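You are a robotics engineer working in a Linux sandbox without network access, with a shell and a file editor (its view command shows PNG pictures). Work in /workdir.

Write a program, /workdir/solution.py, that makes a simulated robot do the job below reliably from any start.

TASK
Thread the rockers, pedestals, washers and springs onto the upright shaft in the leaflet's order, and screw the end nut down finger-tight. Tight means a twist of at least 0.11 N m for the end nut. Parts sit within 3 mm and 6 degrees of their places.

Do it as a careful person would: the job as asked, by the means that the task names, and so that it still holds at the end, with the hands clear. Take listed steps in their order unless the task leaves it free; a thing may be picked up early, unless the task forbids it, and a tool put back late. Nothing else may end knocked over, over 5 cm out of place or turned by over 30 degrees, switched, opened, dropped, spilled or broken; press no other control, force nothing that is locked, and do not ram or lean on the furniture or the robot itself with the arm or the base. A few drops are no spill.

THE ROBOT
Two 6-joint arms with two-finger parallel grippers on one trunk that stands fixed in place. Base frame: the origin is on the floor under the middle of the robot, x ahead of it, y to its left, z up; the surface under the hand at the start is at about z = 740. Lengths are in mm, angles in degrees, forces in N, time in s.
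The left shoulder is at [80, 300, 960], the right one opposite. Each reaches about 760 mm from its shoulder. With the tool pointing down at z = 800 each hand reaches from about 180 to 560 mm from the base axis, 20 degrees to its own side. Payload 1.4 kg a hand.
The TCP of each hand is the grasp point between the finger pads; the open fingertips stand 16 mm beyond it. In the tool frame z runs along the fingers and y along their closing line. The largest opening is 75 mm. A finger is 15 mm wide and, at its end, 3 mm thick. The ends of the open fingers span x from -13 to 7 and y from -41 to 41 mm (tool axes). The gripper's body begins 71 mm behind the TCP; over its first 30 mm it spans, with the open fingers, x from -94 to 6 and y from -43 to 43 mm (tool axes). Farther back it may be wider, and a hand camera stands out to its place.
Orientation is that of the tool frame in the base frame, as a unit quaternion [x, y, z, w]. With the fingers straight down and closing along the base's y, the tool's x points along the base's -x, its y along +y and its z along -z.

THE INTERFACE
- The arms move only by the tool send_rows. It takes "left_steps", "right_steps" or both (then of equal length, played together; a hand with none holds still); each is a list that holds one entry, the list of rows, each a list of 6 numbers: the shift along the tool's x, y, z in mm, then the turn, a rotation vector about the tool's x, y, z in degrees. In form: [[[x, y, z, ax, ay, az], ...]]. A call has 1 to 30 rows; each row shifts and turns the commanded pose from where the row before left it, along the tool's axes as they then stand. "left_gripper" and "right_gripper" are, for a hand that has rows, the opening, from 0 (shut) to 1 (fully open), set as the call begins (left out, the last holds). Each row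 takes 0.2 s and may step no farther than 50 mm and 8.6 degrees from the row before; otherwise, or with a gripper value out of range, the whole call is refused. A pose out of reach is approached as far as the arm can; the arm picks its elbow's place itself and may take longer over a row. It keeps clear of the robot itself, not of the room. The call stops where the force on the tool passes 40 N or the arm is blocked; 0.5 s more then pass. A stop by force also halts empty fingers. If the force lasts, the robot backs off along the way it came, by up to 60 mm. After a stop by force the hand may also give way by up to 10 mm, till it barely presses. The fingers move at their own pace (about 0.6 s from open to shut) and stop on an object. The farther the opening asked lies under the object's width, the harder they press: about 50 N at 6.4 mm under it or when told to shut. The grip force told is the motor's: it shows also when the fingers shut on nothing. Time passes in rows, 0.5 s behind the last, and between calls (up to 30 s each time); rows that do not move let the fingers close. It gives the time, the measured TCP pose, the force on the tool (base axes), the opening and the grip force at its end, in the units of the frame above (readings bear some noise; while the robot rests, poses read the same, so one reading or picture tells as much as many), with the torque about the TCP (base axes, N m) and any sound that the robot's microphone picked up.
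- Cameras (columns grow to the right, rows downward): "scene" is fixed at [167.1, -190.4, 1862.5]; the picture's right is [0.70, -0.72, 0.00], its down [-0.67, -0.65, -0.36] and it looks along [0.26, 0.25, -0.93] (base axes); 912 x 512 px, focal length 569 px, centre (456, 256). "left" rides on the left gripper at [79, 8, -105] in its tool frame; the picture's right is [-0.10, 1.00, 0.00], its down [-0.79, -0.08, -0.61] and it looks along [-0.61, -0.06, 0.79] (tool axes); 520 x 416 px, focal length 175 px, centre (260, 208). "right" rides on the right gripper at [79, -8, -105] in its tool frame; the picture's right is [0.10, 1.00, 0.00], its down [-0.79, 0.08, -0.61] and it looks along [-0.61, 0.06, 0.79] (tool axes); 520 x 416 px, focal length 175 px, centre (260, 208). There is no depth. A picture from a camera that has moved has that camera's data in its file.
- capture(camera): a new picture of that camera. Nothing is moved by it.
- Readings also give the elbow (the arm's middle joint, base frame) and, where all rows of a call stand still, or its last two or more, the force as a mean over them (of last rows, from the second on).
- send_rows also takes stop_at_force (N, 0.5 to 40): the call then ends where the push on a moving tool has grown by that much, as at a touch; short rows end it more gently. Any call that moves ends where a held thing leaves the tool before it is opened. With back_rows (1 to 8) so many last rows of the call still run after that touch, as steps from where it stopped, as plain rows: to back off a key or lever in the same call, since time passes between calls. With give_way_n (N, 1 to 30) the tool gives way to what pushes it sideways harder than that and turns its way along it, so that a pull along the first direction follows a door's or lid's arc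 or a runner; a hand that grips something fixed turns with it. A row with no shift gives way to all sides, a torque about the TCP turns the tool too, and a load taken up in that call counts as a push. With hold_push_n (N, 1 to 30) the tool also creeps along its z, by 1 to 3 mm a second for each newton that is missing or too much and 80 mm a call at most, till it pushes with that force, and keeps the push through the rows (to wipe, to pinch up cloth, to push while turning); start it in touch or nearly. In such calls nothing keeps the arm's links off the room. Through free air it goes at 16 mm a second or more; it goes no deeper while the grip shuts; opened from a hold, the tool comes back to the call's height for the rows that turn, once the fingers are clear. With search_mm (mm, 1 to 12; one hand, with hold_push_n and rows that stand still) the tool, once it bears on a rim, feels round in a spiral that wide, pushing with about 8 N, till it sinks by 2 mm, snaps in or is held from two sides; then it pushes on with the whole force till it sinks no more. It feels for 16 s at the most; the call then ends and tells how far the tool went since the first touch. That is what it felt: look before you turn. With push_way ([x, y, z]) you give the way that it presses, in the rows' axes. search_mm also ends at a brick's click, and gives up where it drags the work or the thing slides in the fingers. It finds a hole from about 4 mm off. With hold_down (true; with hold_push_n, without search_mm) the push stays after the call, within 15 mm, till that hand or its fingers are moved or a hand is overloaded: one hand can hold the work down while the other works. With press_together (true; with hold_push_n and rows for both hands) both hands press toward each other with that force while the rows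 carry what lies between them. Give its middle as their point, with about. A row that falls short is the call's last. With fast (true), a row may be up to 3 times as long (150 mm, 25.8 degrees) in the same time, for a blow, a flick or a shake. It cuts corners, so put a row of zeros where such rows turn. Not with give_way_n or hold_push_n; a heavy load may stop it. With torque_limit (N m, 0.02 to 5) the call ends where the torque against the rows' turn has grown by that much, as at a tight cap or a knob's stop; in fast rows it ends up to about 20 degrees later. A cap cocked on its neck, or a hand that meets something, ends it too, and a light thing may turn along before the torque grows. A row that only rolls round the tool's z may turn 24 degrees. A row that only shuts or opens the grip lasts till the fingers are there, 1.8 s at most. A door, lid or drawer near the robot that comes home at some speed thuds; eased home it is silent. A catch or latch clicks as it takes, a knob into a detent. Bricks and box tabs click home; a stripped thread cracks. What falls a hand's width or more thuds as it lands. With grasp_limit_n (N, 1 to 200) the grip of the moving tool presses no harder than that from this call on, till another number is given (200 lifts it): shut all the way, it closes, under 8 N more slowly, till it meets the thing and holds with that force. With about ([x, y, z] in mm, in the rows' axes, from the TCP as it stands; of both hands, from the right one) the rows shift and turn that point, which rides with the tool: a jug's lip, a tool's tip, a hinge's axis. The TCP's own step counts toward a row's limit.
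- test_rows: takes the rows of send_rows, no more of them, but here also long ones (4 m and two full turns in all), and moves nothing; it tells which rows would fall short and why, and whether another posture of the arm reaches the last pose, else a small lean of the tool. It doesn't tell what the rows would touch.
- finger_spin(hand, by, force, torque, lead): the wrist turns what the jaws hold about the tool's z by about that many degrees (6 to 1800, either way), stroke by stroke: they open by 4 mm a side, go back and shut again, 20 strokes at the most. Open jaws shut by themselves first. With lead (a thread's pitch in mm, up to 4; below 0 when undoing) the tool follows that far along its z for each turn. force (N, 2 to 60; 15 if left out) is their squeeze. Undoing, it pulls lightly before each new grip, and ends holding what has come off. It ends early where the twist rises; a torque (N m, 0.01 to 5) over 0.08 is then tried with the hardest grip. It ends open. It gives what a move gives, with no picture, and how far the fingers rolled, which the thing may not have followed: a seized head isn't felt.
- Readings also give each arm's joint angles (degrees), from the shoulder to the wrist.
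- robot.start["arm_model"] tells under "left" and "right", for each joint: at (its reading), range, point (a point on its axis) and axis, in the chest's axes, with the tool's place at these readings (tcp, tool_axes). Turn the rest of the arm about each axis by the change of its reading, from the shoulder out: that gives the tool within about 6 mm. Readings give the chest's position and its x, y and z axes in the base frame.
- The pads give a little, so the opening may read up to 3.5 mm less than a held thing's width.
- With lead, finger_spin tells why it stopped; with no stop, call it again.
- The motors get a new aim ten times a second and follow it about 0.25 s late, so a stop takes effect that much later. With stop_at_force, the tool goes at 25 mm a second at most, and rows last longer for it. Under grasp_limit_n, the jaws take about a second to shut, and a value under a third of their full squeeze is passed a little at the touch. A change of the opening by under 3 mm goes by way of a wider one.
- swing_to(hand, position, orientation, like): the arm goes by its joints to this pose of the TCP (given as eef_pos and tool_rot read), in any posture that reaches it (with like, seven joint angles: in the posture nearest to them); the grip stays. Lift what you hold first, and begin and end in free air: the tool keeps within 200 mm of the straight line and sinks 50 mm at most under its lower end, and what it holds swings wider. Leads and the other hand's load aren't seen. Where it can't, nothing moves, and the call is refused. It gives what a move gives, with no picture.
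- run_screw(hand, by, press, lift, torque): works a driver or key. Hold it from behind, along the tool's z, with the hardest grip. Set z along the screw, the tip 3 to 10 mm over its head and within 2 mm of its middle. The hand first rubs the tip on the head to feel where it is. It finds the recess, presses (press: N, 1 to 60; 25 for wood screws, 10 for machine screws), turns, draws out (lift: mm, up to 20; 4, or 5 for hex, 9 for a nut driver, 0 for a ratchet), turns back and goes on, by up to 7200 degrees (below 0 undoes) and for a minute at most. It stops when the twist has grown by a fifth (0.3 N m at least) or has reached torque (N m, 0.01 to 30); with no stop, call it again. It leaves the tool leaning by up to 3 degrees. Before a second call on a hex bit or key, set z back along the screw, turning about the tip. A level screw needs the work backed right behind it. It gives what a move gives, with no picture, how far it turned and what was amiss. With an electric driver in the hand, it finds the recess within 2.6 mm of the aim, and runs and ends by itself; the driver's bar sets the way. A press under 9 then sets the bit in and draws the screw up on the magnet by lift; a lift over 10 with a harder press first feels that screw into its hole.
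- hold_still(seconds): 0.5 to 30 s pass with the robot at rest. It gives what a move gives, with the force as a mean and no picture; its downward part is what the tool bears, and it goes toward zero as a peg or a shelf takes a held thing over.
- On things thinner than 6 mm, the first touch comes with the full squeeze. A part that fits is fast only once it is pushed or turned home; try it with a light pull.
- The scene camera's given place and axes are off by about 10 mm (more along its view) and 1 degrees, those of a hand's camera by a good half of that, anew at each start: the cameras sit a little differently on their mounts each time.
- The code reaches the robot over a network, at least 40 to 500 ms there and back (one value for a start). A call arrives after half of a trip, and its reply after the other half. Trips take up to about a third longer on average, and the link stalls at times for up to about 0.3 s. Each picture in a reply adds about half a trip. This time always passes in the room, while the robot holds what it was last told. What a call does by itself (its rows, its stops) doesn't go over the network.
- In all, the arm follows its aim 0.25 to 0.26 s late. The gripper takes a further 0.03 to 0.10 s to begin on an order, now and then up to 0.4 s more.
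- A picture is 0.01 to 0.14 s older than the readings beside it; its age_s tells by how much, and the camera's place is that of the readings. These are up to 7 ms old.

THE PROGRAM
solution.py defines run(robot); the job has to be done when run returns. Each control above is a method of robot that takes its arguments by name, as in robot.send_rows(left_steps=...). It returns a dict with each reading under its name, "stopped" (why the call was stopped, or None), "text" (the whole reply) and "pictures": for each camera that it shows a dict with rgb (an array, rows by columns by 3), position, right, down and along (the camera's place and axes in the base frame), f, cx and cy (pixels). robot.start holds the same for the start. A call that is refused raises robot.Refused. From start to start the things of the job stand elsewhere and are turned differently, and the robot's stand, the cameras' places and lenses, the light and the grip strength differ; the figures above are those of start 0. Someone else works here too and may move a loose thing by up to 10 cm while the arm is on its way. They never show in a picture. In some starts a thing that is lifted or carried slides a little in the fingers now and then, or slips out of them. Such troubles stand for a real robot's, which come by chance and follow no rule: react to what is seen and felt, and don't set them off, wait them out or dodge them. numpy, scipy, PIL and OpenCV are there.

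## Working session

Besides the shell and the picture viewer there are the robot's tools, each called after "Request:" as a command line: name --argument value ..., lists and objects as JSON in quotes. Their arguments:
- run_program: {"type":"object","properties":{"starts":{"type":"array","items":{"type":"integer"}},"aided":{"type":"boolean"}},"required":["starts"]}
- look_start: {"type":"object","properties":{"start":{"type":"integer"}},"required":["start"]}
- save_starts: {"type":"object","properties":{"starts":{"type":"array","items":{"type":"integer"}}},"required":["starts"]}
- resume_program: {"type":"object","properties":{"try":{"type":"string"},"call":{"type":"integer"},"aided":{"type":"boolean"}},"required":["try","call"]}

Start 0 reads:
clock: 0.0
left_eef_pos: [398.2, 299.5, 887.4]
left_tool_rot: [0.004, 1.0, 0.002, -0.003]
left_contact_force: [0.2, 0.6, -0.4]
left_wrist_torque: [0.02, -0.01, -0.03]
left_gripper_width: 74.8
left_gripper_force: 0.1
left_joint angles: [0.2, 27.2, 0.0, 92.0, 61.1, 90.2, -0.2]
left_elbow: [201.7, 300.6, 1192.9]
right_eef_pos: [397.9, -298.4, 882.2]
right_tool_rot: [-0.004, 1.0, 0.003, -0.001]
right_contact_force: [-0.2, -0.1, 0.8]
right_wrist_torque: [-0.02, 0.01, 0.01]
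right_gripper_width: 75.0
right_gripper_force: 0.0
right_joint angles: [0.2, 27.3, 0.0, 93.2, 59.7, 89.7, -0.2]
right_elbow: [201.4, -299.7, 1196.4]
chest position: [-0.1, -0.0, 959.9]
chest axes: [[1.0, 0.0, 0.0], [0.0, 1.0, 0.0], [0.0, 0.0, 1.0]]
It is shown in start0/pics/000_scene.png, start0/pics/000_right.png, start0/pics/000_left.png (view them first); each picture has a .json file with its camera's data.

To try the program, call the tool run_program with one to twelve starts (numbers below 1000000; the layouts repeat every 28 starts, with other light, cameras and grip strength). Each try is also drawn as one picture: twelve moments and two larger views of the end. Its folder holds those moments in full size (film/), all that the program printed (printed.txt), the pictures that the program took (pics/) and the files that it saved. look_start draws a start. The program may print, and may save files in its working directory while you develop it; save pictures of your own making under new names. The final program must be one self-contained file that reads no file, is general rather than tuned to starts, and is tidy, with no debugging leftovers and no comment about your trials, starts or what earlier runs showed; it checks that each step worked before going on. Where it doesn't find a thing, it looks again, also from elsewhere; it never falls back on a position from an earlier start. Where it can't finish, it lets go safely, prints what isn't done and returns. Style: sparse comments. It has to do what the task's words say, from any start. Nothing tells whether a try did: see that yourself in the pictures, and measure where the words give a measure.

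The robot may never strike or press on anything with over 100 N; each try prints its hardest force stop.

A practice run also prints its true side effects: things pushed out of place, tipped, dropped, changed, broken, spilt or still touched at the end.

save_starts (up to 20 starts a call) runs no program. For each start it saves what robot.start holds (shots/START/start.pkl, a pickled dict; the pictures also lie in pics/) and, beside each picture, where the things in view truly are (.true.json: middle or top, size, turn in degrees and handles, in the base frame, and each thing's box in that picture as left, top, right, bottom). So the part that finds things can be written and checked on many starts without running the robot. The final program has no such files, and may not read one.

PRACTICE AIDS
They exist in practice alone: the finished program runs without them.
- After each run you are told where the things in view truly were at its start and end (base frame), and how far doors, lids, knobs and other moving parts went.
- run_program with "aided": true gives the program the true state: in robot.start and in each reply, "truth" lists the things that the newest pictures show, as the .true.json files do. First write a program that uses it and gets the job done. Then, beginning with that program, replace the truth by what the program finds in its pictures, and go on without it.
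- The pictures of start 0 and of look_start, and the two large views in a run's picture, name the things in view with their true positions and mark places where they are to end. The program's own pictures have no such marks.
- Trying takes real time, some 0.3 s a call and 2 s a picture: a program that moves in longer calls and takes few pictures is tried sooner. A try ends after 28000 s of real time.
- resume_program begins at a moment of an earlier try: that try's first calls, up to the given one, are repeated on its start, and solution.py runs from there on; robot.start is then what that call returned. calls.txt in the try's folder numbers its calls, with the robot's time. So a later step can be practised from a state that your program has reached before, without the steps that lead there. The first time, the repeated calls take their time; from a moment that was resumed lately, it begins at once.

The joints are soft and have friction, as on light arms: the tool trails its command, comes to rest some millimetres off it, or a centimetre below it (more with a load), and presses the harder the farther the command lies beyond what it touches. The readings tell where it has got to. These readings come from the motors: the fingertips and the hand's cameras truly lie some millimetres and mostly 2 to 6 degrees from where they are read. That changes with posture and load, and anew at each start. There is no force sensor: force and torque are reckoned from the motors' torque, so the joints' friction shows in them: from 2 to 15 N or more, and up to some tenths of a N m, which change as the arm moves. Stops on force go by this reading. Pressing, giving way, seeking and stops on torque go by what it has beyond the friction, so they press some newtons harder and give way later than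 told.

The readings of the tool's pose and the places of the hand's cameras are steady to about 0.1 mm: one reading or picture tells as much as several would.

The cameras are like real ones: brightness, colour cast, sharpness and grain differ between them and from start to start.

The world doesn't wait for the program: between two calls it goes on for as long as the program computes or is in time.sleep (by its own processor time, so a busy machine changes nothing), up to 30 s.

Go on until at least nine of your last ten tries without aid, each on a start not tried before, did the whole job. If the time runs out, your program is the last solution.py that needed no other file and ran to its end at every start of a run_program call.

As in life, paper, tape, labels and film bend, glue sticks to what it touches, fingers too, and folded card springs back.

```bash
cd /workdir; ls -laR . | head -50; cat start0/pics/*.json; nproc; free -g; python3 --version
```

```text
.:
total 16
drwxr-xr-x  4 agent agent 4096 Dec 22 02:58 .
drwxr-xr-x 22 root  root  4096 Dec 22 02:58 ..
drwxr-xr-x  2 agent agent 4096 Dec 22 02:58 pics
drwxr-xr-x  3 agent agent 4096 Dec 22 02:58 start0

./pics:
total 8
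drwxr-xr-x 2 agent agent 4096 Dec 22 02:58 .
drwxr-xr-x 4 agent agent 4096 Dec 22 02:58 ..

./start0:
total 12
drwxr-xr-x 3 agent agent 4096 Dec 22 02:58 .
drwxr-xr-x 4 agent agent 4096 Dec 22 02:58 ..
drwxr-xr-x 2 agent agent 4096 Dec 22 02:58 pics

./start0/pics:
total 1116
drwxr-xr-x 2 agent agent   4096 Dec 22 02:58 .
drwxr-xr-x 3 agent agent   4096 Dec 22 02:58 ..
-rw-r--r-- 1 agent agent    195 Jan  1  1970 000_left.json
-rw-r--r-- 1 agent agent 262695 Jan  1  1970 000_left.png
-rw-r--r-- 1 agent agent    196 Jan  1  1970 000_right.json
-rw-r--r-- 1 agent agent 264033 Jan  1  1970 000_right.png
-rw-r--r-- 1 agent agent    195 Jan  1  1970 000_scene.json
-rw-r--r-- 1 agent agent 589393 Jan  1  1970 000_scene.png
{"position": [320.1, 306.6, 992.3], "right": [0.1042, 0.9946, 0.0033], "down": [0.7906, -0.0849, 0.6064], "along": [0.6035, -0.0605, -0.7951], "f": 175.3, "cx": 260.0, "cy": 208.0, "age_s": 0.02}{"position": [319.2, -306.9, 987.7], "right": [-0.1052, 0.9944, 0.0057], "down": [0.7879, 0.0798, 0.6106], "along": [0.6068, 0.0688, -0.7919], "f": 175.3, "cx": 260.0, "cy": 208.0, "age_s": 0.018}{"position": [167.1, -190.4, 1862.5], "right": [0.6969, -0.7172, 0.0], "down": [-0.6683, -0.6494, -0.363], "along": [0.2603, 0.253, -0.9318], "f": 569.2, "cx": 456.0, "cy": 256.0, "age_s": 0.029}2
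               total        used        free      shared  buff/cache   available
Mem:               3           0           3           0           0           3
Swap:              0           0           0
Python 3.13.15
```

View /workdir/start0/pics/000_scene.png

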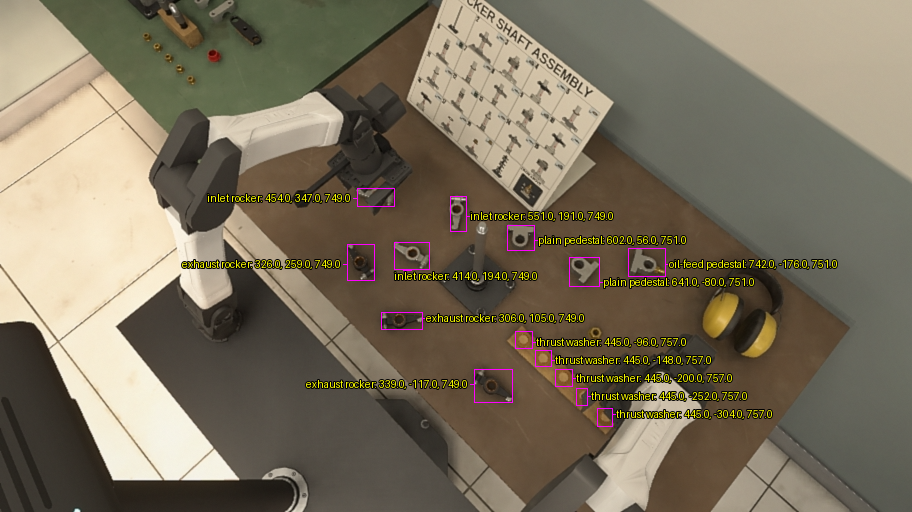

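View /workdir/start0/pics/000_right.png

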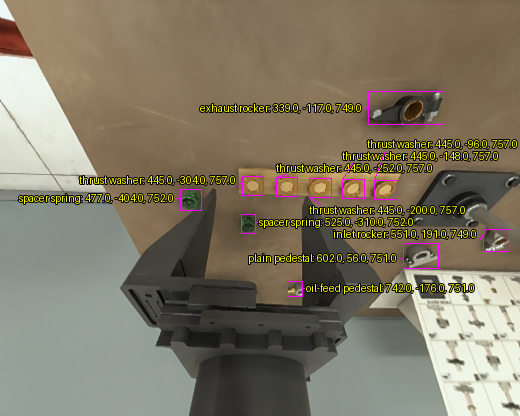

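View /workdir/start0/pics/000_left.png

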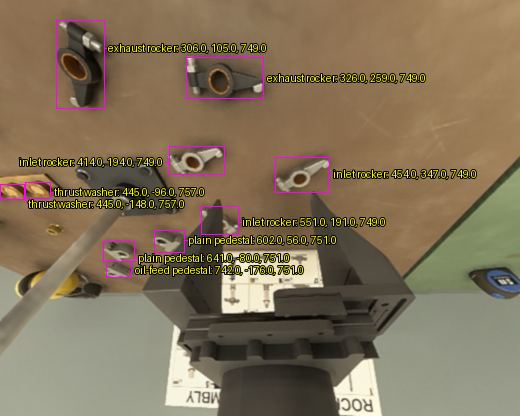

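Request:
save_starts --starts '[0,1,2,3,4,5,6,7,8,9,10,11,12,13,14,15,16,17,18,19]'

```text
shots/0: start.pkl, pics/000_scene.true.json, pics/000_right.true.json, pics/000_left.true.json
shots/1: start.pkl, pics/000_scene.true.json, pics/000_right.true.json, pics/000_left.true.json
shots/2: start.pkl, pics/000_scene.true.json, pics/000_right.true.json, pics/000_left.true.json
shots/3: start.pkl, pics/000_scene.true.json, pics/000_right.true.json, pics/000_left.true.json
shots/4: start.pkl, pics/000_scene.true.json, pics/000_right.true.json, pics/000_left.true.json
shots/5: start.pkl, pics/000_scene.true.json, pics/000_right.true.json, pics/000_left.true.json
shots/6: start.pkl, pics/000_scene.true.json, pics/000_right.true.json, pics/000_left.true.json
shots/7: start.pkl, pics/000_scene.true.json, pics/000_right.true.json, pics/000_left.true.json
shots/8: start.pkl, pics/000_scene.true.json, pics/000_right.true.json, pics/000_left.true.json
shots/9: start.pkl, pics/000_scene.true.json, pics/000_right.true.json, pics/000_left.true.json
shots/10: start.pkl, pics/000_scene.true.json, pics/000_right.true.json, pics/000_left.true.json
shots/11: start.pkl, pics/000_scene.true.json, pics/000_right.true.json, pics/000_left.true.json
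shots/12: start.pkl, pics/000_scene.true.json, pics/000_right.true.json, pics/000_left.true.json
shots/13: start.pkl, pics/000_scene.true.json, pics/000_right.true.json, pics/000_left.true.json
shots/14: start.pkl, pics/000_scene.true.json, pics/000_right.true.json, pics/000_left.true.json
shots/15: start.pkl, pics/000_scene.true.json, pics/000_right.true.json, pics/000_left.true.json
shots/16: start.pkl, pics/000_scene.true.json, pics/000_right.true.json, pics/000_left.true.json
shots/17: start.pkl, pics/000_scene.true.json, pics/000_right.true.json, pics/000_left.true.json
shots/18: start.pkl, pics/000_scene.true.json, pics/000_right.true.json, pics/000_left.true.json
shots/19: start.pkl, pics/000_scene.true.json, pics/000_right.true.json, pics/000_left.true.json
```

```bash
cd /workdir; ls shots shots/0 shots/0/pics; cat shots/0/pics/*scene.true.json; pip list 2>/dev/null
```

```text
shots:
0
1
10
11
12
13
14
15
16
17
18
19
2
3
4
5
6
7
8
9

shots/0:
pics
start.pkl

shots/0/pics:
000_left.json
000_left.png
000_left.true.json
000_right.json
000_right.png
000_right.true.json
000_scene.json
000_scene.png
000_scene.true.json
{"time_s": 0.0, "things": [{"name": "inlet rocker", "centre": [414.0, 194.0, 749.0], "size": [82.0, 34.0, 18.0], "yaw": 107.0, "tilt": 0, "foot_top_z": [740.0, 758.0], "box": [394, 242, 429, 269]}, {"name": "plain pedestal", "centre": [641.0, -80.0, 751.0], "size": [54.0, 47.0, 22.0], "yaw": 3.0, "tilt": 0, "foot_top_z": [740.0, 762.0], "box": [569, 257, 599, 286]}, {"name": "exhaust rocker", "centre": [326.0, 259.0, 749.0], "size": [82.0, 34.0, 18.0], "yaw": 82.0, "tilt": 0, "foot_top_z": [740.0, 758.0], "box": [347, 244, 374, 280]}, {"name": "thrust washer", "centre": [445.0, -304.0, 757.0], "size": [32.0, 32.0, 2.0], "yaw": -90.0, "tilt": 0, "foot_top_z":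 [756.0, 758.0], "box": [597, 408, 612, 426]}, {"name": "spacer spring", "centre": [525.0, -310.0, 752.0], "size": [26.0, 26.0, 24.0], "yaw": 104.0, "tilt": 0, "foot_top_z": [740.0, 764.0]}, {"name": "thrust washer", "centre": [445.0, -252.0, 757.0], "size": [32.0, 32.0, 2.0], "yaw": -90.0, "tilt": 0, "foot_top_z": [756.0, 758.0], "box": [576, 388, 587, 405]}, {"name": "inlet rocker", "centre": [551.0, 191.0, 749.0], "size": [82.0, 34.0, 18.0], "yaw": -138.0, "tilt": 0, "foot_top_z": [740.0, 758.0], "box": [450, 196, 466, 231]}, {"name": "oil-feed pedestal", "centre": [742.0, -176.0, 751.0], "size": [54.0, 67.0, 22.0], "yaw": -156.0, "tilt": 0, "foot_top_z": [740.0, 762.0], "box": [628, 248, 665, 276]}, {"name": "exhaust rocker", "centre": [339.0, -117.0, 749.0], "size": [82.0, 34.0, 18.0], "yaw": -76.0, "tilt": 0, "foot_top_z": [740.0, 758.0], "box": [474, 369, 512, 402]}, {"name": "thrust washer", "centre": [445.0, -200.0, 757.0], "size": [32.0, 32.0, 2.0], "yaw": -90.0, "tilt": 0, "foot_top_z": [756.0, 758.0], "box": [555, 369, 572, 386]}, {"name": "spacer spring", "centre": [477.0, -404.0, 752.0], "size": [26.0, 26.0, 24.0], "yaw": 177.0, "tilt": 0, "foot_top_z": [740.0, 764.0]}, {"name": "thrust washer", "centre": [445.0, -148.0, 757.0], "size": [32.0, 32.0, 2.0], "yaw": -90.0, "tilt": 0, "foot_top_z": [756.0, 758.0], "box": [535, 350, 551, 366]}, {"name": "inlet rocker", "centre": [454.0, 347.0, 749.0], "size": [82.0, 34.0, 18.0], "yaw": 124.0, "tilt": 0, "foot_top_z": [740.0, 758.0], "box": [357, 188, 394, 206]}, {"name": "plain pedestal", "centre": [602.0, 56.0, 751.0], "size": [54.0, 47.0, 22.0], "yaw": 128.0, "tilt": 0, "foot_top_z": [740.0, 762.0], "box": [507, 225, 534, 250]}, {"name": "exhaust rocker", "centre": [306.0, 105.0, 749.0], "size": [82.0, 34.0, 18.0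], "yaw": -39.0, "tilt": 0, "foot_top_z": [740.0, 758.0], "box": [381, 312, 422, 329]}, {"name": "thrust washer", "centre": [445.0, -96.0, 757.0], "size": [32.0, 32.0, 2.0], "yaw": -90.0, "tilt": 0, "foot_top_z": [756.0, 758.0], "box": [515, 331, 532, 348]}]}
```

```bash
cd /workdir; python3 -c "
import cv2, numpy as np
ims=[cv2.imread(f'shots/{i}/pics/000_scene.png') for i in range(20)]
for k in range(0,20,4):
    cv2.imwrite(f'/tmp/m{k}.png',np.vstack([np.hstack(ims[k:k+2]),np.hstack(ims[k+2:k+4])]))
"
```

```text
(no output)
```

View /tmp/m0.png

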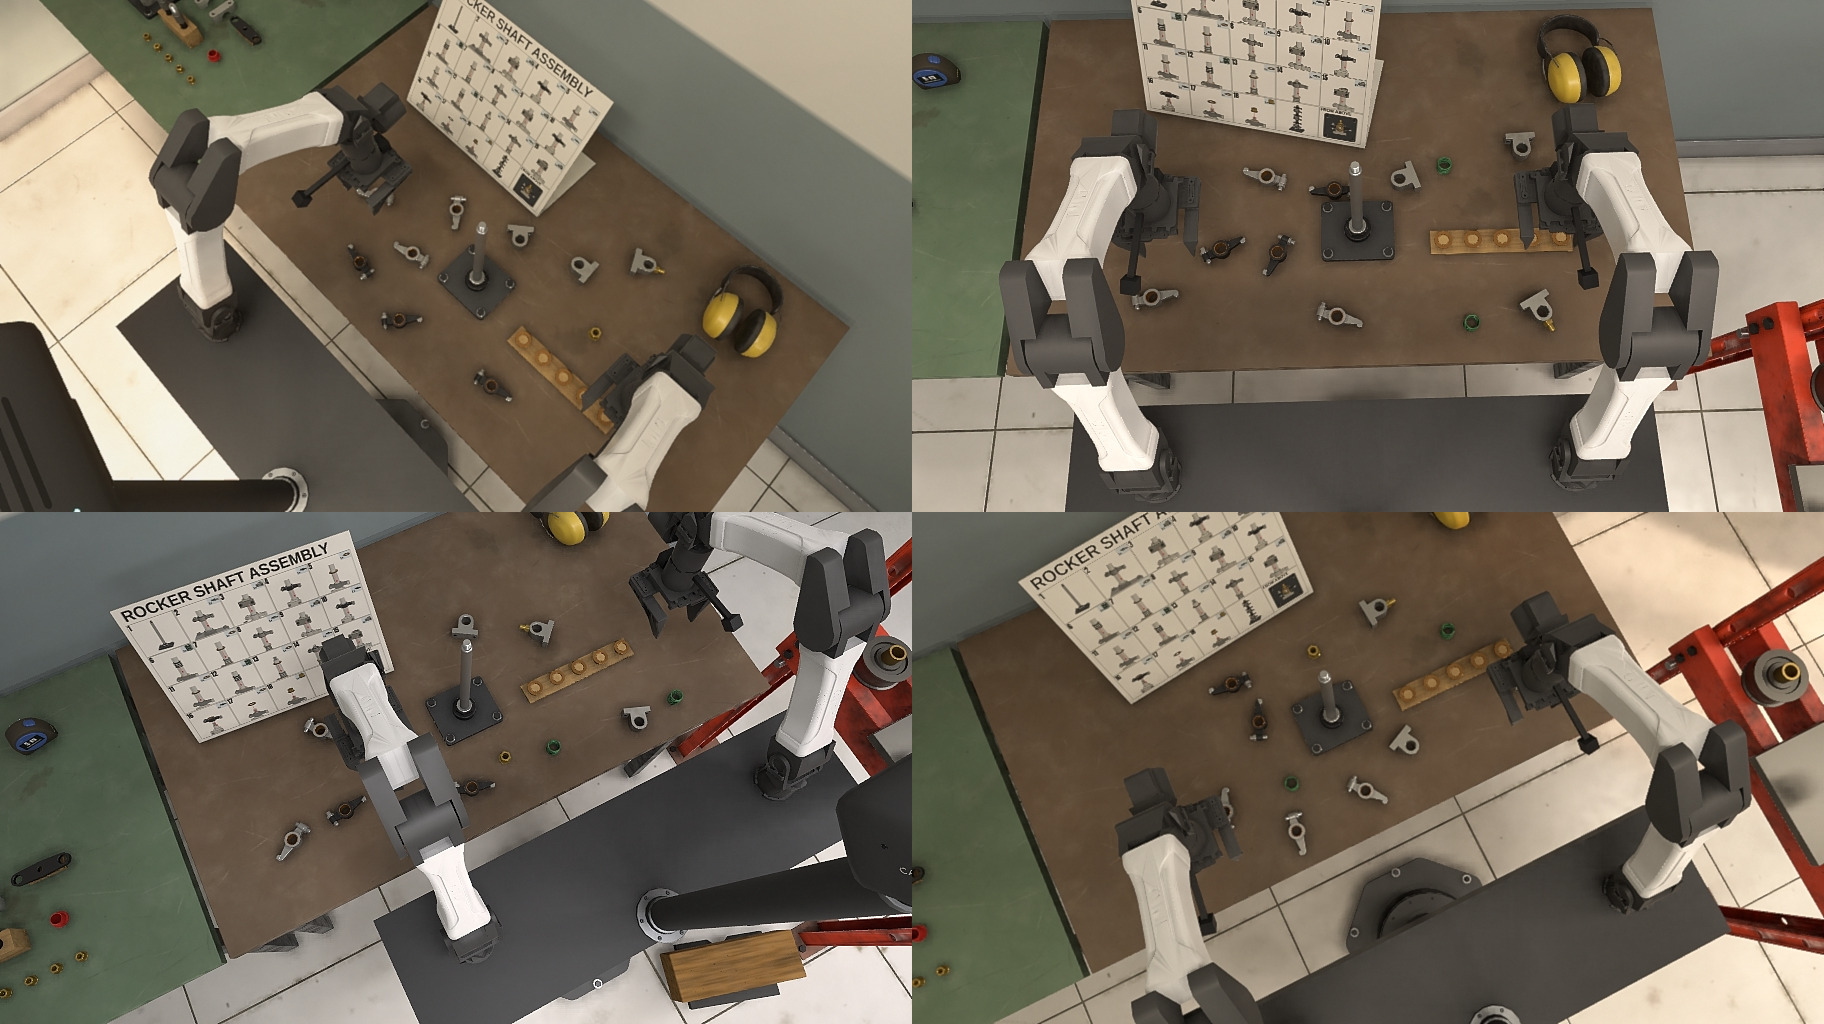

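View /tmp/m4.png

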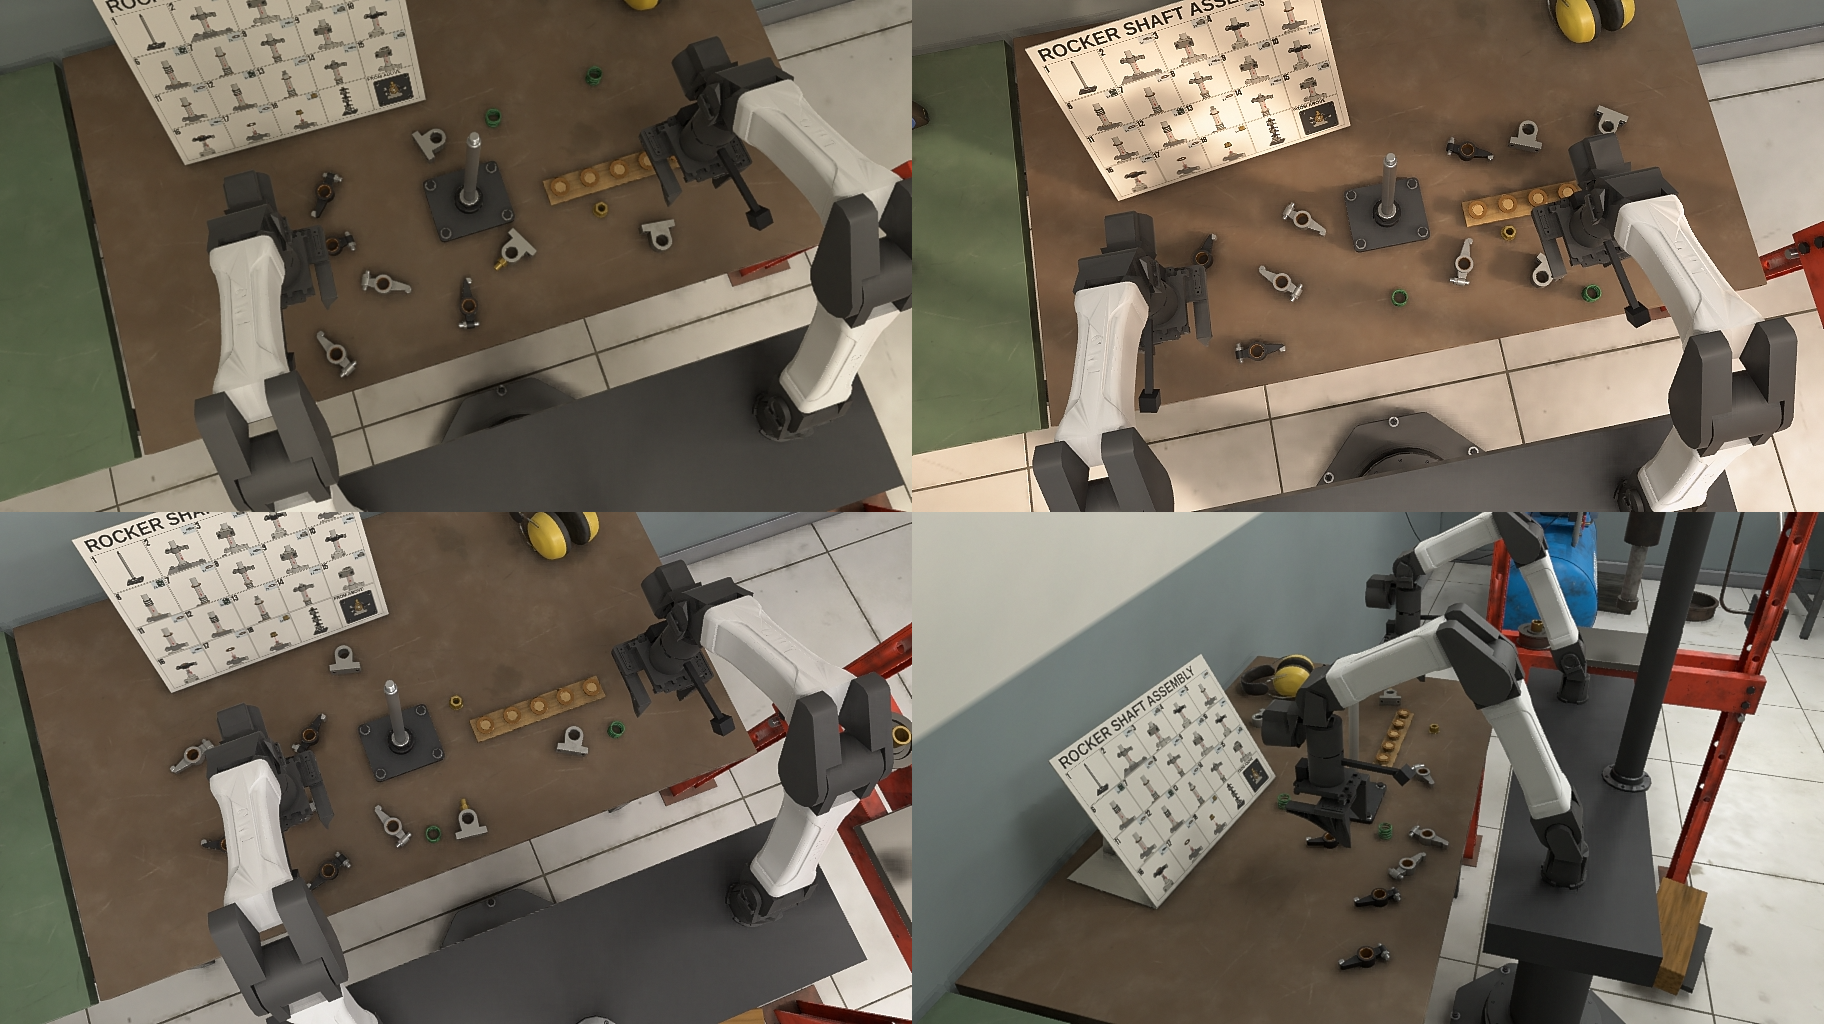

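Request:
save_starts --starts '[20,21,22,23,24,25,26,27,28,29,30,31,32,33,34,35,36,37,38,39]'

```text
shots/20: start.pkl, pics/000_scene.true.json, pics/000_right.true.json, pics/000_left.true.json
shots/21: start.pkl, pics/000_scene.true.json, pics/000_right.true.json, pics/000_left.true.json
shots/22: start.pkl, pics/000_scene.true.json, pics/000_right.true.json, pics/000_left.true.json
shots/23: start.pkl, pics/000_scene.true.json, pics/000_right.true.json, pics/000_left.true.json
shots/24: start.pkl, pics/000_scene.true.json, pics/000_right.true.json, pics/000_left.true.json
shots/25: start.pkl, pics/000_scene.true.json, pics/000_right.true.json, pics/000_left.true.json
shots/26: start.pkl, pics/000_scene.true.json, pics/000_right.true.json, pics/000_left.true.json
shots/27: start.pkl, pics/000_scene.true.json, pics/000_right.true.json, pics/000_left.true.json
shots/28: start.pkl, pics/000_scene.true.json, pics/000_right.true.json, pics/000_left.true.json
shots/29: start.pkl, pics/000_scene.true.json, pics/000_right.true.json, pics/000_left.true.json
shots/30: start.pkl, pics/000_scene.true.json, pics/000_right.true.json, pics/000_left.true.json
shots/31: start.pkl, pics/000_scene.true.json, pics/000_right.true.json, pics/000_left.true.json
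shots/32: start.pkl, pics/000_scene.true.json, pics/000_right.true.json, pics/000_left.true.json
shots/33: start.pkl, pics/000_scene.true.json, pics/000_right.true.json, pics/000_left.true.json
shots/34: start.pkl, pics/000_scene.true.json, pics/000_right.true.json, pics/000_left.true.json
shots/35: start.pkl, pics/000_scene.true.json, pics/000_right.true.json, pics/000_left.true.json
shots/36: start.pkl, pics/000_scene.true.json, pics/000_right.true.json, pics/000_left.true.json
shots/37: start.pkl, pics/000_scene.true.json, pics/000_right.true.json, pics/000_left.true.json
shots/38: start.pkl, pics/000_scene.true.json, pics/000_right.true.json, pics/000_left.true.json
shots/39: start.pkl, pics/000_scene.true.json, pics/000_right.true.json, pics/000_left.true.json
```

```bash
cd /workdir; python3 -c "
import json, collections, pickle, numpy as np
names=collections.Counter()
for i in range(40):
    T={}
    for c in ['scene','left','right']:
        for t in json.load(open(f'shots/{i}/pics/000_{c}.true.json'))['things']:
            T[(t['name'],tuple(t['centre']))]=t
    for t in T.values(): names[(t['name'],tuple(t['size']),tuple(t['foot_top_z']),tuple(sorted(set(t.keys())-{'box'})))]+=1
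    s=pickle.load(open(f'shots/{i}/start.pkl','rb'))
    print(i,len(T), s['left_eef_pos'], s['right_eef_pos'], s['pictures']['scene']['position'], s['pictures']['scene']['f'], s['pictures']['left']['f'], s['chest position'])
for k,v in names.items(): print(k,v)
"
```

```text
0 16 [398.2, 299.5, 887.4] [397.9, -298.4, 882.2] [ 167.1 -190.4 1862.5] 569.2 175.3 [-0.1, -0.0, 959.9]
1 16 [397.0, 302.1, 882.8] [395.7, -298.8, 882.5] [ 6.6300e+01 -1.4000e+00  1.8961e+03] 679.3 175.3 [0.0, -0.1, 959.9]
2 16 [398.1, 300.9, 882.7] [398.1, -301.9, 882.3] [  68.8  331.6 1871.8] 584.2 175.3 [0.0, 0.0, 960.0]
3 16 [398.1, 298.2, 882.1] [396.2, -301.9, 882.4] [ 318.4   80.9 1898.7] 599.7 175.3 [-0.1, -0.1, 960.0]
4 16 [398.3, 298.9, 883.2] [397.7, -299.9, 882.4] [ 206.5  136.7 1885. ] 703.4 175.3 [-0.1, 0.1, 960.1]
5 16 [400.2, 299.2, 882.1] [396.6, -299.9, 882.4] [ 258.3   38.1 1914.3] 703.4 175.3 [-0.0, 0.0, 960.2]
6 16 [398.0, 300.5, 882.6] [397.2, -301.6, 882.5] [ 189.6  159.3 1872.3] 653.0 175.3 [0.2, 0.0, 960.0]
7 16 [398.1, 300.0, 883.0] [397.7, -302.0, 882.6] [ 158.8 1162.8 1610.9] 697.9 175.3 [0.2, -0.1, 959.9]
8 16 [396.8, 302.4, 883.0] [399.2, -301.5, 882.3] [-129.9 -628.3 2038.1] 703.4 175.3 [0.0, 0.1, 959.9]
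9 16 [401.4, 301.3, 883.2] [398.2, -299.9, 882.4] [ 201.2  196.8 1919.7] 611.6 175.3 [-0.1, 0.1, 960.1]
10 16 [400.5, 301.7, 881.7] [393.7, -299.5, 882.7] [ 272.3  612.4 1744.8] 703.4 175.3 [0.1, -0.1, 960.0]
11 16 [397.2, 301.9, 882.9] [398.0, -302.5, 882.1] [ 139.2   29.9 1848.6] 703.4 175.3 [0.1, 0.1, 960.0]
12 16 [398.4, 300.9, 883.1] [397.8, -299.8, 882.1] [-2.3000e+00  1.3130e+02  2.3033e+03] 703.4 175.3 [0.0, -0.0, 959.9]
13 16 [397.9, 300.8, 882.8] [399.8, -300.7, 882.3] [ 221.2  124.4 1958.2] 703.4 175.3 [0.1, -0.1, 960.0]
14 16 [397.2, 298.2, 882.3] [397.7, -298.6, 882.3] [  34.4   46.6 1841.5] 703.4 175.3 [0.1, -0.0, 960.1]
15 16 [397.3, 297.8, 882.7] [396.3, -301.8, 882.5] [  82.3 1162.8 1632.9] 703.4 175.3 [-0.2, -0.1, 959.9]
16 16 [398.4, 299.8, 883.2] [395.7, -300.0, 882.2] [ 167.7  106.4 1933.3] 703.4 175.3 [-0.0, -0.1, 960.0]
17 16 [397.9, 300.5, 882.7] [399.8, -299.3, 881.9] [  67.2   88.2 1895.4] 703.4 175.3 [0.0, 0.0, 960.1]
18 16 [399.0, 300.4, 883.8] [393.1, -300.1, 882.7] [ -22.1  373.8 2216.7] 703.4 175.3 [-0.0, -0.1, 960.1]
19 16 [397.8, 302.3, 882.9] [397.9, -299.8, 882.6] [ 257.7   63.2 1917.9] 621.7 175.3 [-0.1, -0.0, 959.9]
20 16 [396.9, 298.2, 883.3] [396.8, -300.3, 882.6] [ 152.4  114.7 1842.5] 703.4 175.3 [-0.1, 0.0, 959.9]
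21 16 [396.3, 298.5, 885.8] [393.7, -299.9, 882.7] [  77.5   80.9 1904.3] 703.4 175.3 [-0.1, -0.0, 959.9]
22 16 [397.7, 299.6, 882.4] [398.1, -302.3, 882.4] [ 213.2  905.8 1347. ] 493.8 175.3 [-0.3, -0.1, 959.9]
23 16 [392.4, 301.8, 887.1] [398.0, -302.4, 882.4] [ 121.6  -35.1 1883.8] 672.2 175.3 [-0.0, 0.1, 960.0]
24 16 [400.6, 296.8, 881.8] [398.0, -302.0, 882.4] [ 174.3 -244.1 1901.5] 607.8 175.3 [-0.0, 0.0, 959.9]
25 16 [392.9, 299.2, 886.7] [397.6, -302.2, 882.4] [ 140.3  144.1 1900.7] 703.4 175.3 [0.1, -0.1, 959.9]
26 16 [399.3, 298.6, 882.7] [397.1, -300.6, 882.9] [  89.5 1181.9 1611. ] 703.4 175.3 [0.1, -0.1, 960.0]
27 16 [397.1, 301.0, 883.3] [397.1, -301.9, 882.5] [ 250.   506.3 1771.5] 500.8 175.3 [0.0, -0.0, 959.9]
28 16 [398.0, 301.6, 890.8] [397.9, -300.7, 882.7] [ 233.9  494.6 1758.3] 623.8 175.3 [0.1, -0.0, 960.0]
29 16 [397.2, 302.1, 882.8] [395.9, -298.8, 882.5] [  93.6  -39.9 1905.6] 651.8 175.3 [-0.1, 0.1, 960.1]
30 16 [398.6, 300.2, 882.5] [398.1, -299.9, 882.4] [ -70.1  260.4 2209.6] 703.4 175.3 [0.2, -0.0, 959.9]
31 16 [398.0, 299.0, 883.0] [396.5, -299.6, 882.4] [ 152.7  229.9 2205.1] 703.4 175.3 [0.1, -0.0, 959.9]
32 16 [398.0, 300.0, 883.0] [397.7, -301.3, 882.2] [ 176.2  138.2 1876.2] 703.4 175.3 [-0.0, -0.2, 960.2]
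33 16 [400.2, 300.1, 881.7] [396.5, -302.1, 882.5] [ 198.2  180.1 1869.2] 703.4 175.3 [-0.1, -0.0, 960.0]
34 16 [398.0, 300.4, 882.5] [397.7, -298.1, 882.5] [ 135.8  120.7 1854.9] 648.9 175.3 [0.0, -0.1, 959.9]
35 16 [398.1, 297.2, 883.4] [398.0, -299.6, 882.3] [ 152.5  751.8 2059.4] 703.4 175.3 [-0.1, -0.1, 960.1]
36 16 [397.0, 300.6, 882.3] [399.0, -300.2, 882.6] [ 152.3 -116.2 1892.3] 657.8 175.3 [0.1, 0.0, 960.0]
37 16 [401.5, 300.6, 882.6] [398.0, -299.8, 882.3] [  41.7  -46.5 1890.5] 643.9 175.3 [-0.1, 0.0, 959.9]
38 16 [400.7, 300.0, 881.9] [396.3, -299.9, 882.4] [ 198.1  211.4 1916.2] 594.7 175.3 [0.1, 0.1, 959.9]
39 16 [397.3, 301.8, 882.6] [397.8, -299.5, 882.2] [ 133.1   81.5 1842.1] 703.4 175.3 [-0.0, -0.0, 960.0]
('inlet rocker', (82.0, 34.0, 18.0), (740.0, 758.0), ('centre', 'foot_top_z', 'name', 'size', 'tilt', 'yaw')) 120
('plain pedestal', (54.0, 47.0, 22.0), (740.0, 762.0), ('centre', 'foot_top_z', 'name', 'size', 'tilt', 'yaw')) 80
('exhaust rocker', (82.0, 34.0, 18.0), (740.0, 758.0), ('centre', 'foot_top_z', 'name', 'size', 'tilt', 'yaw')) 120
('thrust washer', (32.0, 32.0, 2.0), (756.0, 758.0), ('centre', 'foot_top_z', 'name', 'size', 'tilt', 'yaw')) 199
('spacer spring', (26.0, 26.0, 24.0), (740.0, 764.0), ('centre', 'foot_top_z', 'name', 'size', 'tilt', 'yaw')) 80
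('oil-feed pedestal', (54.0, 67.0, 22.0), (740.0, 762.0), ('centre', 'foot_top_z', 'name', 'size', 'tilt', 'yaw')) 40
('end nut', (26.0, 26.0, 14.0), (740.0, 754.0), ('centre', 'foot_top_z', 'name', 'size', 'tilt', 'yaw')) 1
```

```bash
cd /workdir; python3 -c "
import cv2, numpy as np
ims=[cv2.resize(cv2.imread(f'shots/{i}/pics/000_scene.png'),None,fx=0.5,fy=0.5,interpolation=cv2.INTER_AREA) for i in range(8,40)]
rows=[np.hstack(ims[k:k+4]) for k in range(0,32,4)]
cv2.imwrite('/tmp/a.png',np.vstack(rows[:4]));cv2.imwrite('/tmp/b.png',np.vstack(rows[4:]))
im=cv2.imread('shots/5/pics/000_scene.png')[0:210,100:450]
cv2.imwrite('/tmp/l.png',cv2.resize(im,None,fx=4,fy=4,interpolation=cv2.INTER_CUBIC))
"
```

```text
(no output)
```

View /tmp/a.png

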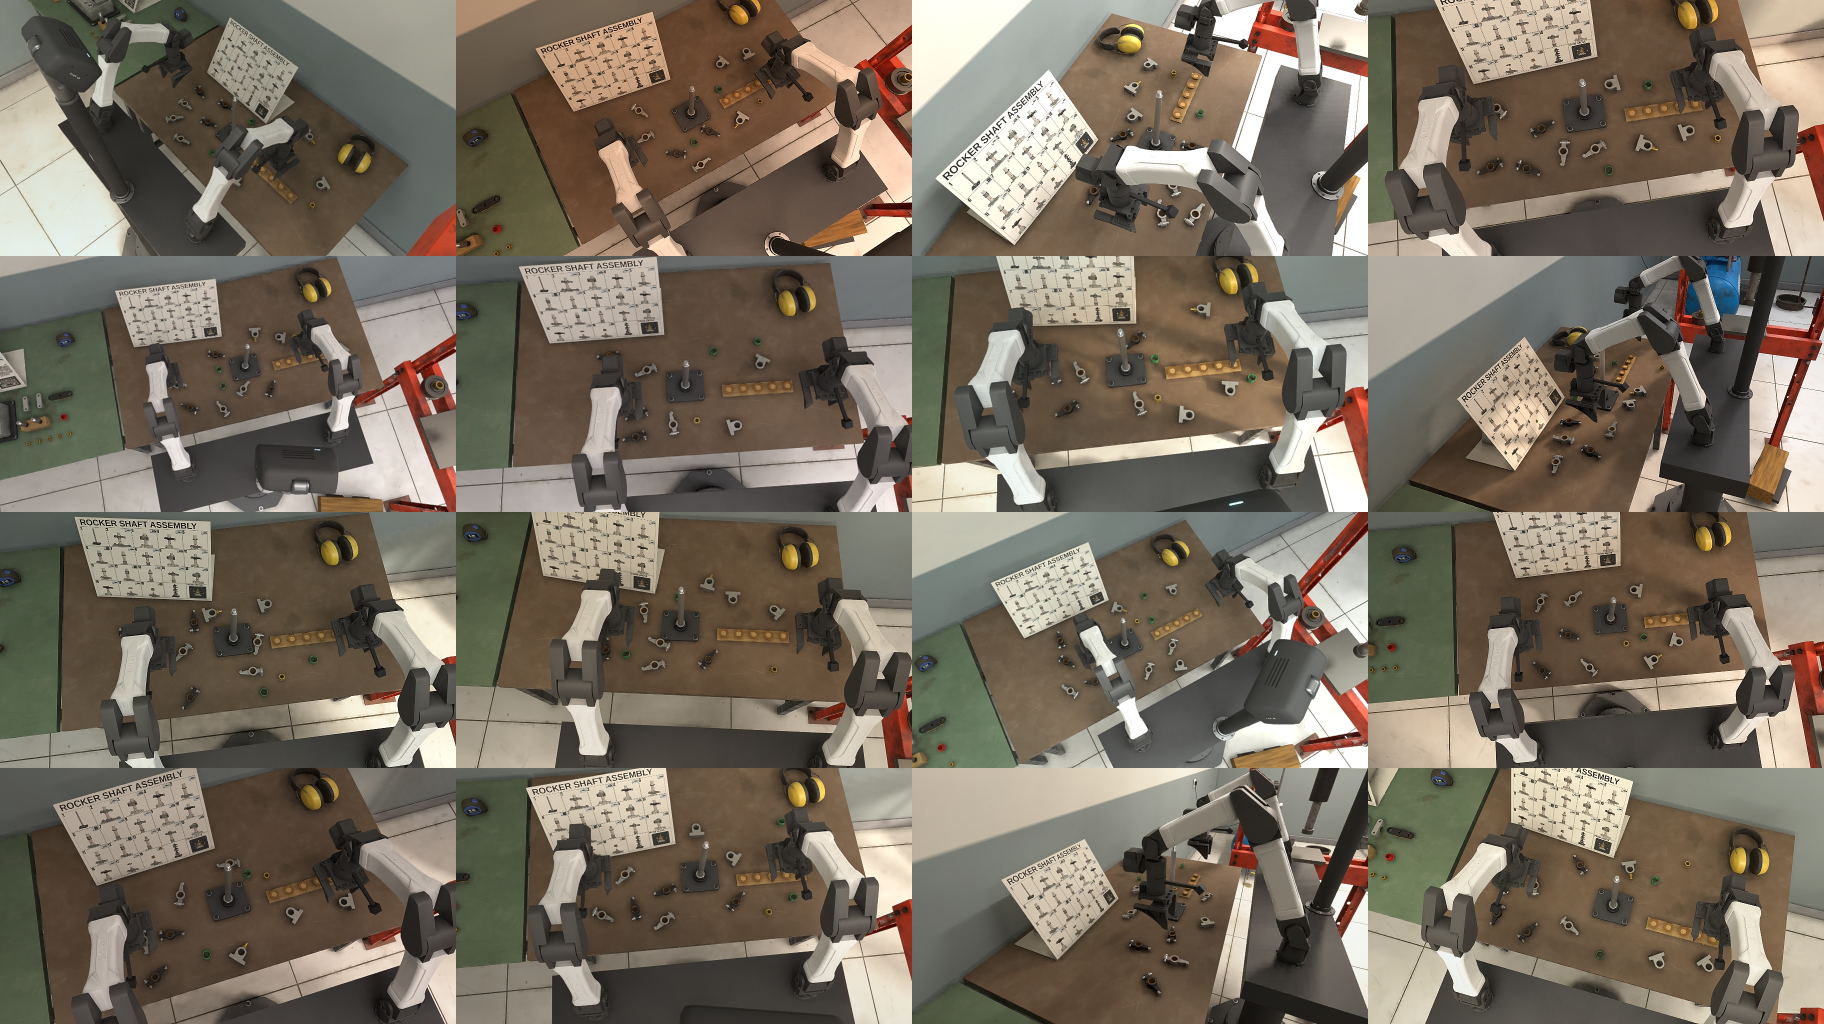

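View /tmp/l.png

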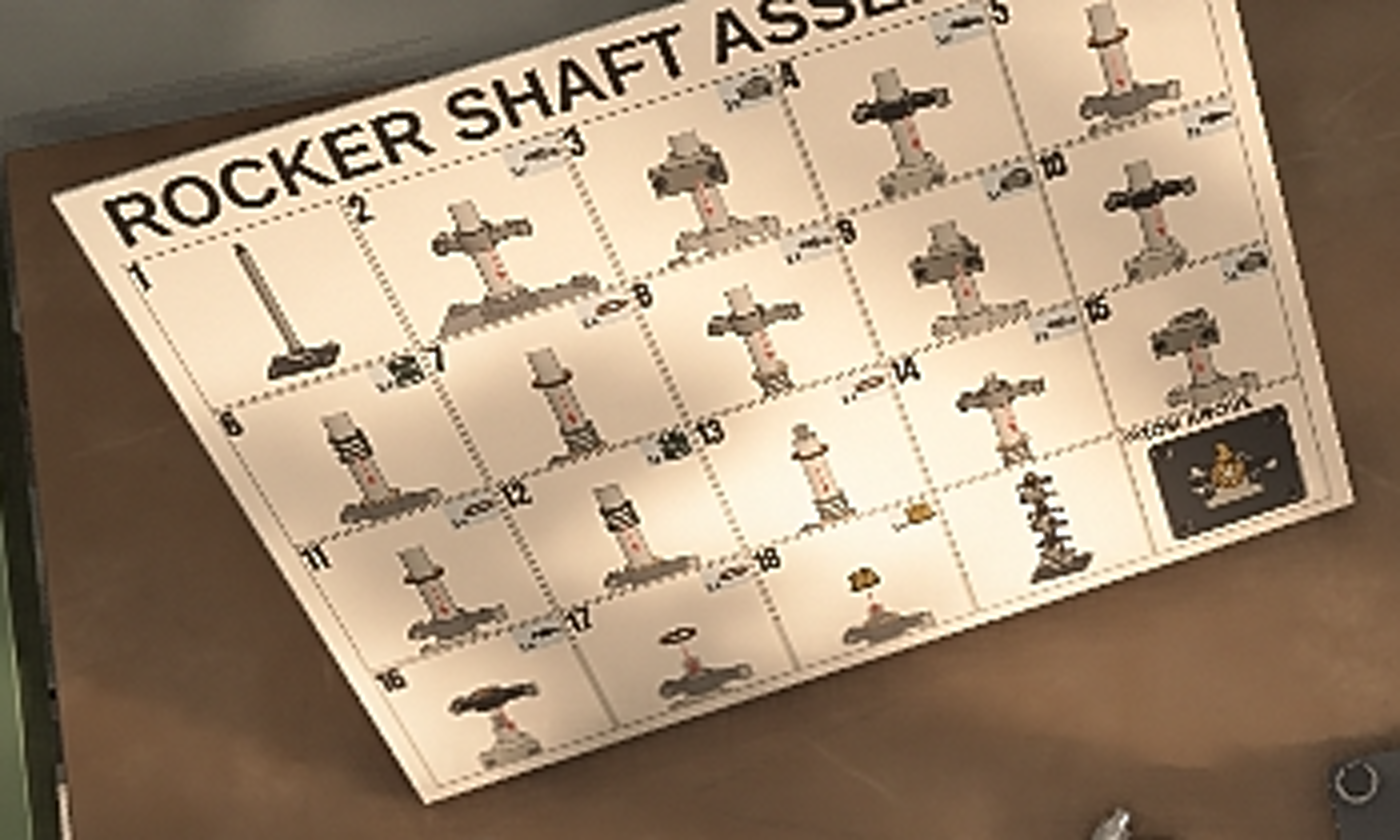

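Request:
look_start --start 1

```text
clock: 0.0
left_eef_pos: [397.0, 302.1, 882.8]
left_tool_rot: [0.0, 1.0, 0.002, -0.003]
left_contact_force: [0.2, 0.2, 0.2]
left_wrist_torque: [0.01, 0.0, 0.01]
left_gripper_width: 75.2
left_gripper_force: 0.1
left_joint angles: [-0.2, 27.1, 0.0, 93.2, 59.9, 90.3, -0.2]
left_elbow: [199.3, 302.7, 1195.1]
right_eef_pos: [395.7, -298.8, 882.5]
right_tool_rot: [0.0, 1.0, 0.006, -0.006]
right_contact_force: [0.1, -1.1, 0.0]
right_wrist_torque: [-0.01, -0.02, 0.01]
right_gripper_width: 74.9
right_gripper_force: 0.1
right_joint angles: [-0.1, 27.3, 0.0, 93.2, 60.2, 89.3, -0.2]
right_elbow: [199.8, -301.0, 1196.7]
chest position: [0.0, -0.1, 959.9]
chest axes: [[1.0, 0.0, 0.0], [0.0, 1.0, 0.0], [0.0, 0.0, 1.0]]
pictures: runs/003_start1/pics/000_scene.png, runs/003_start1/pics/000_right.png, runs/003_start1/pics/000_left.png
```

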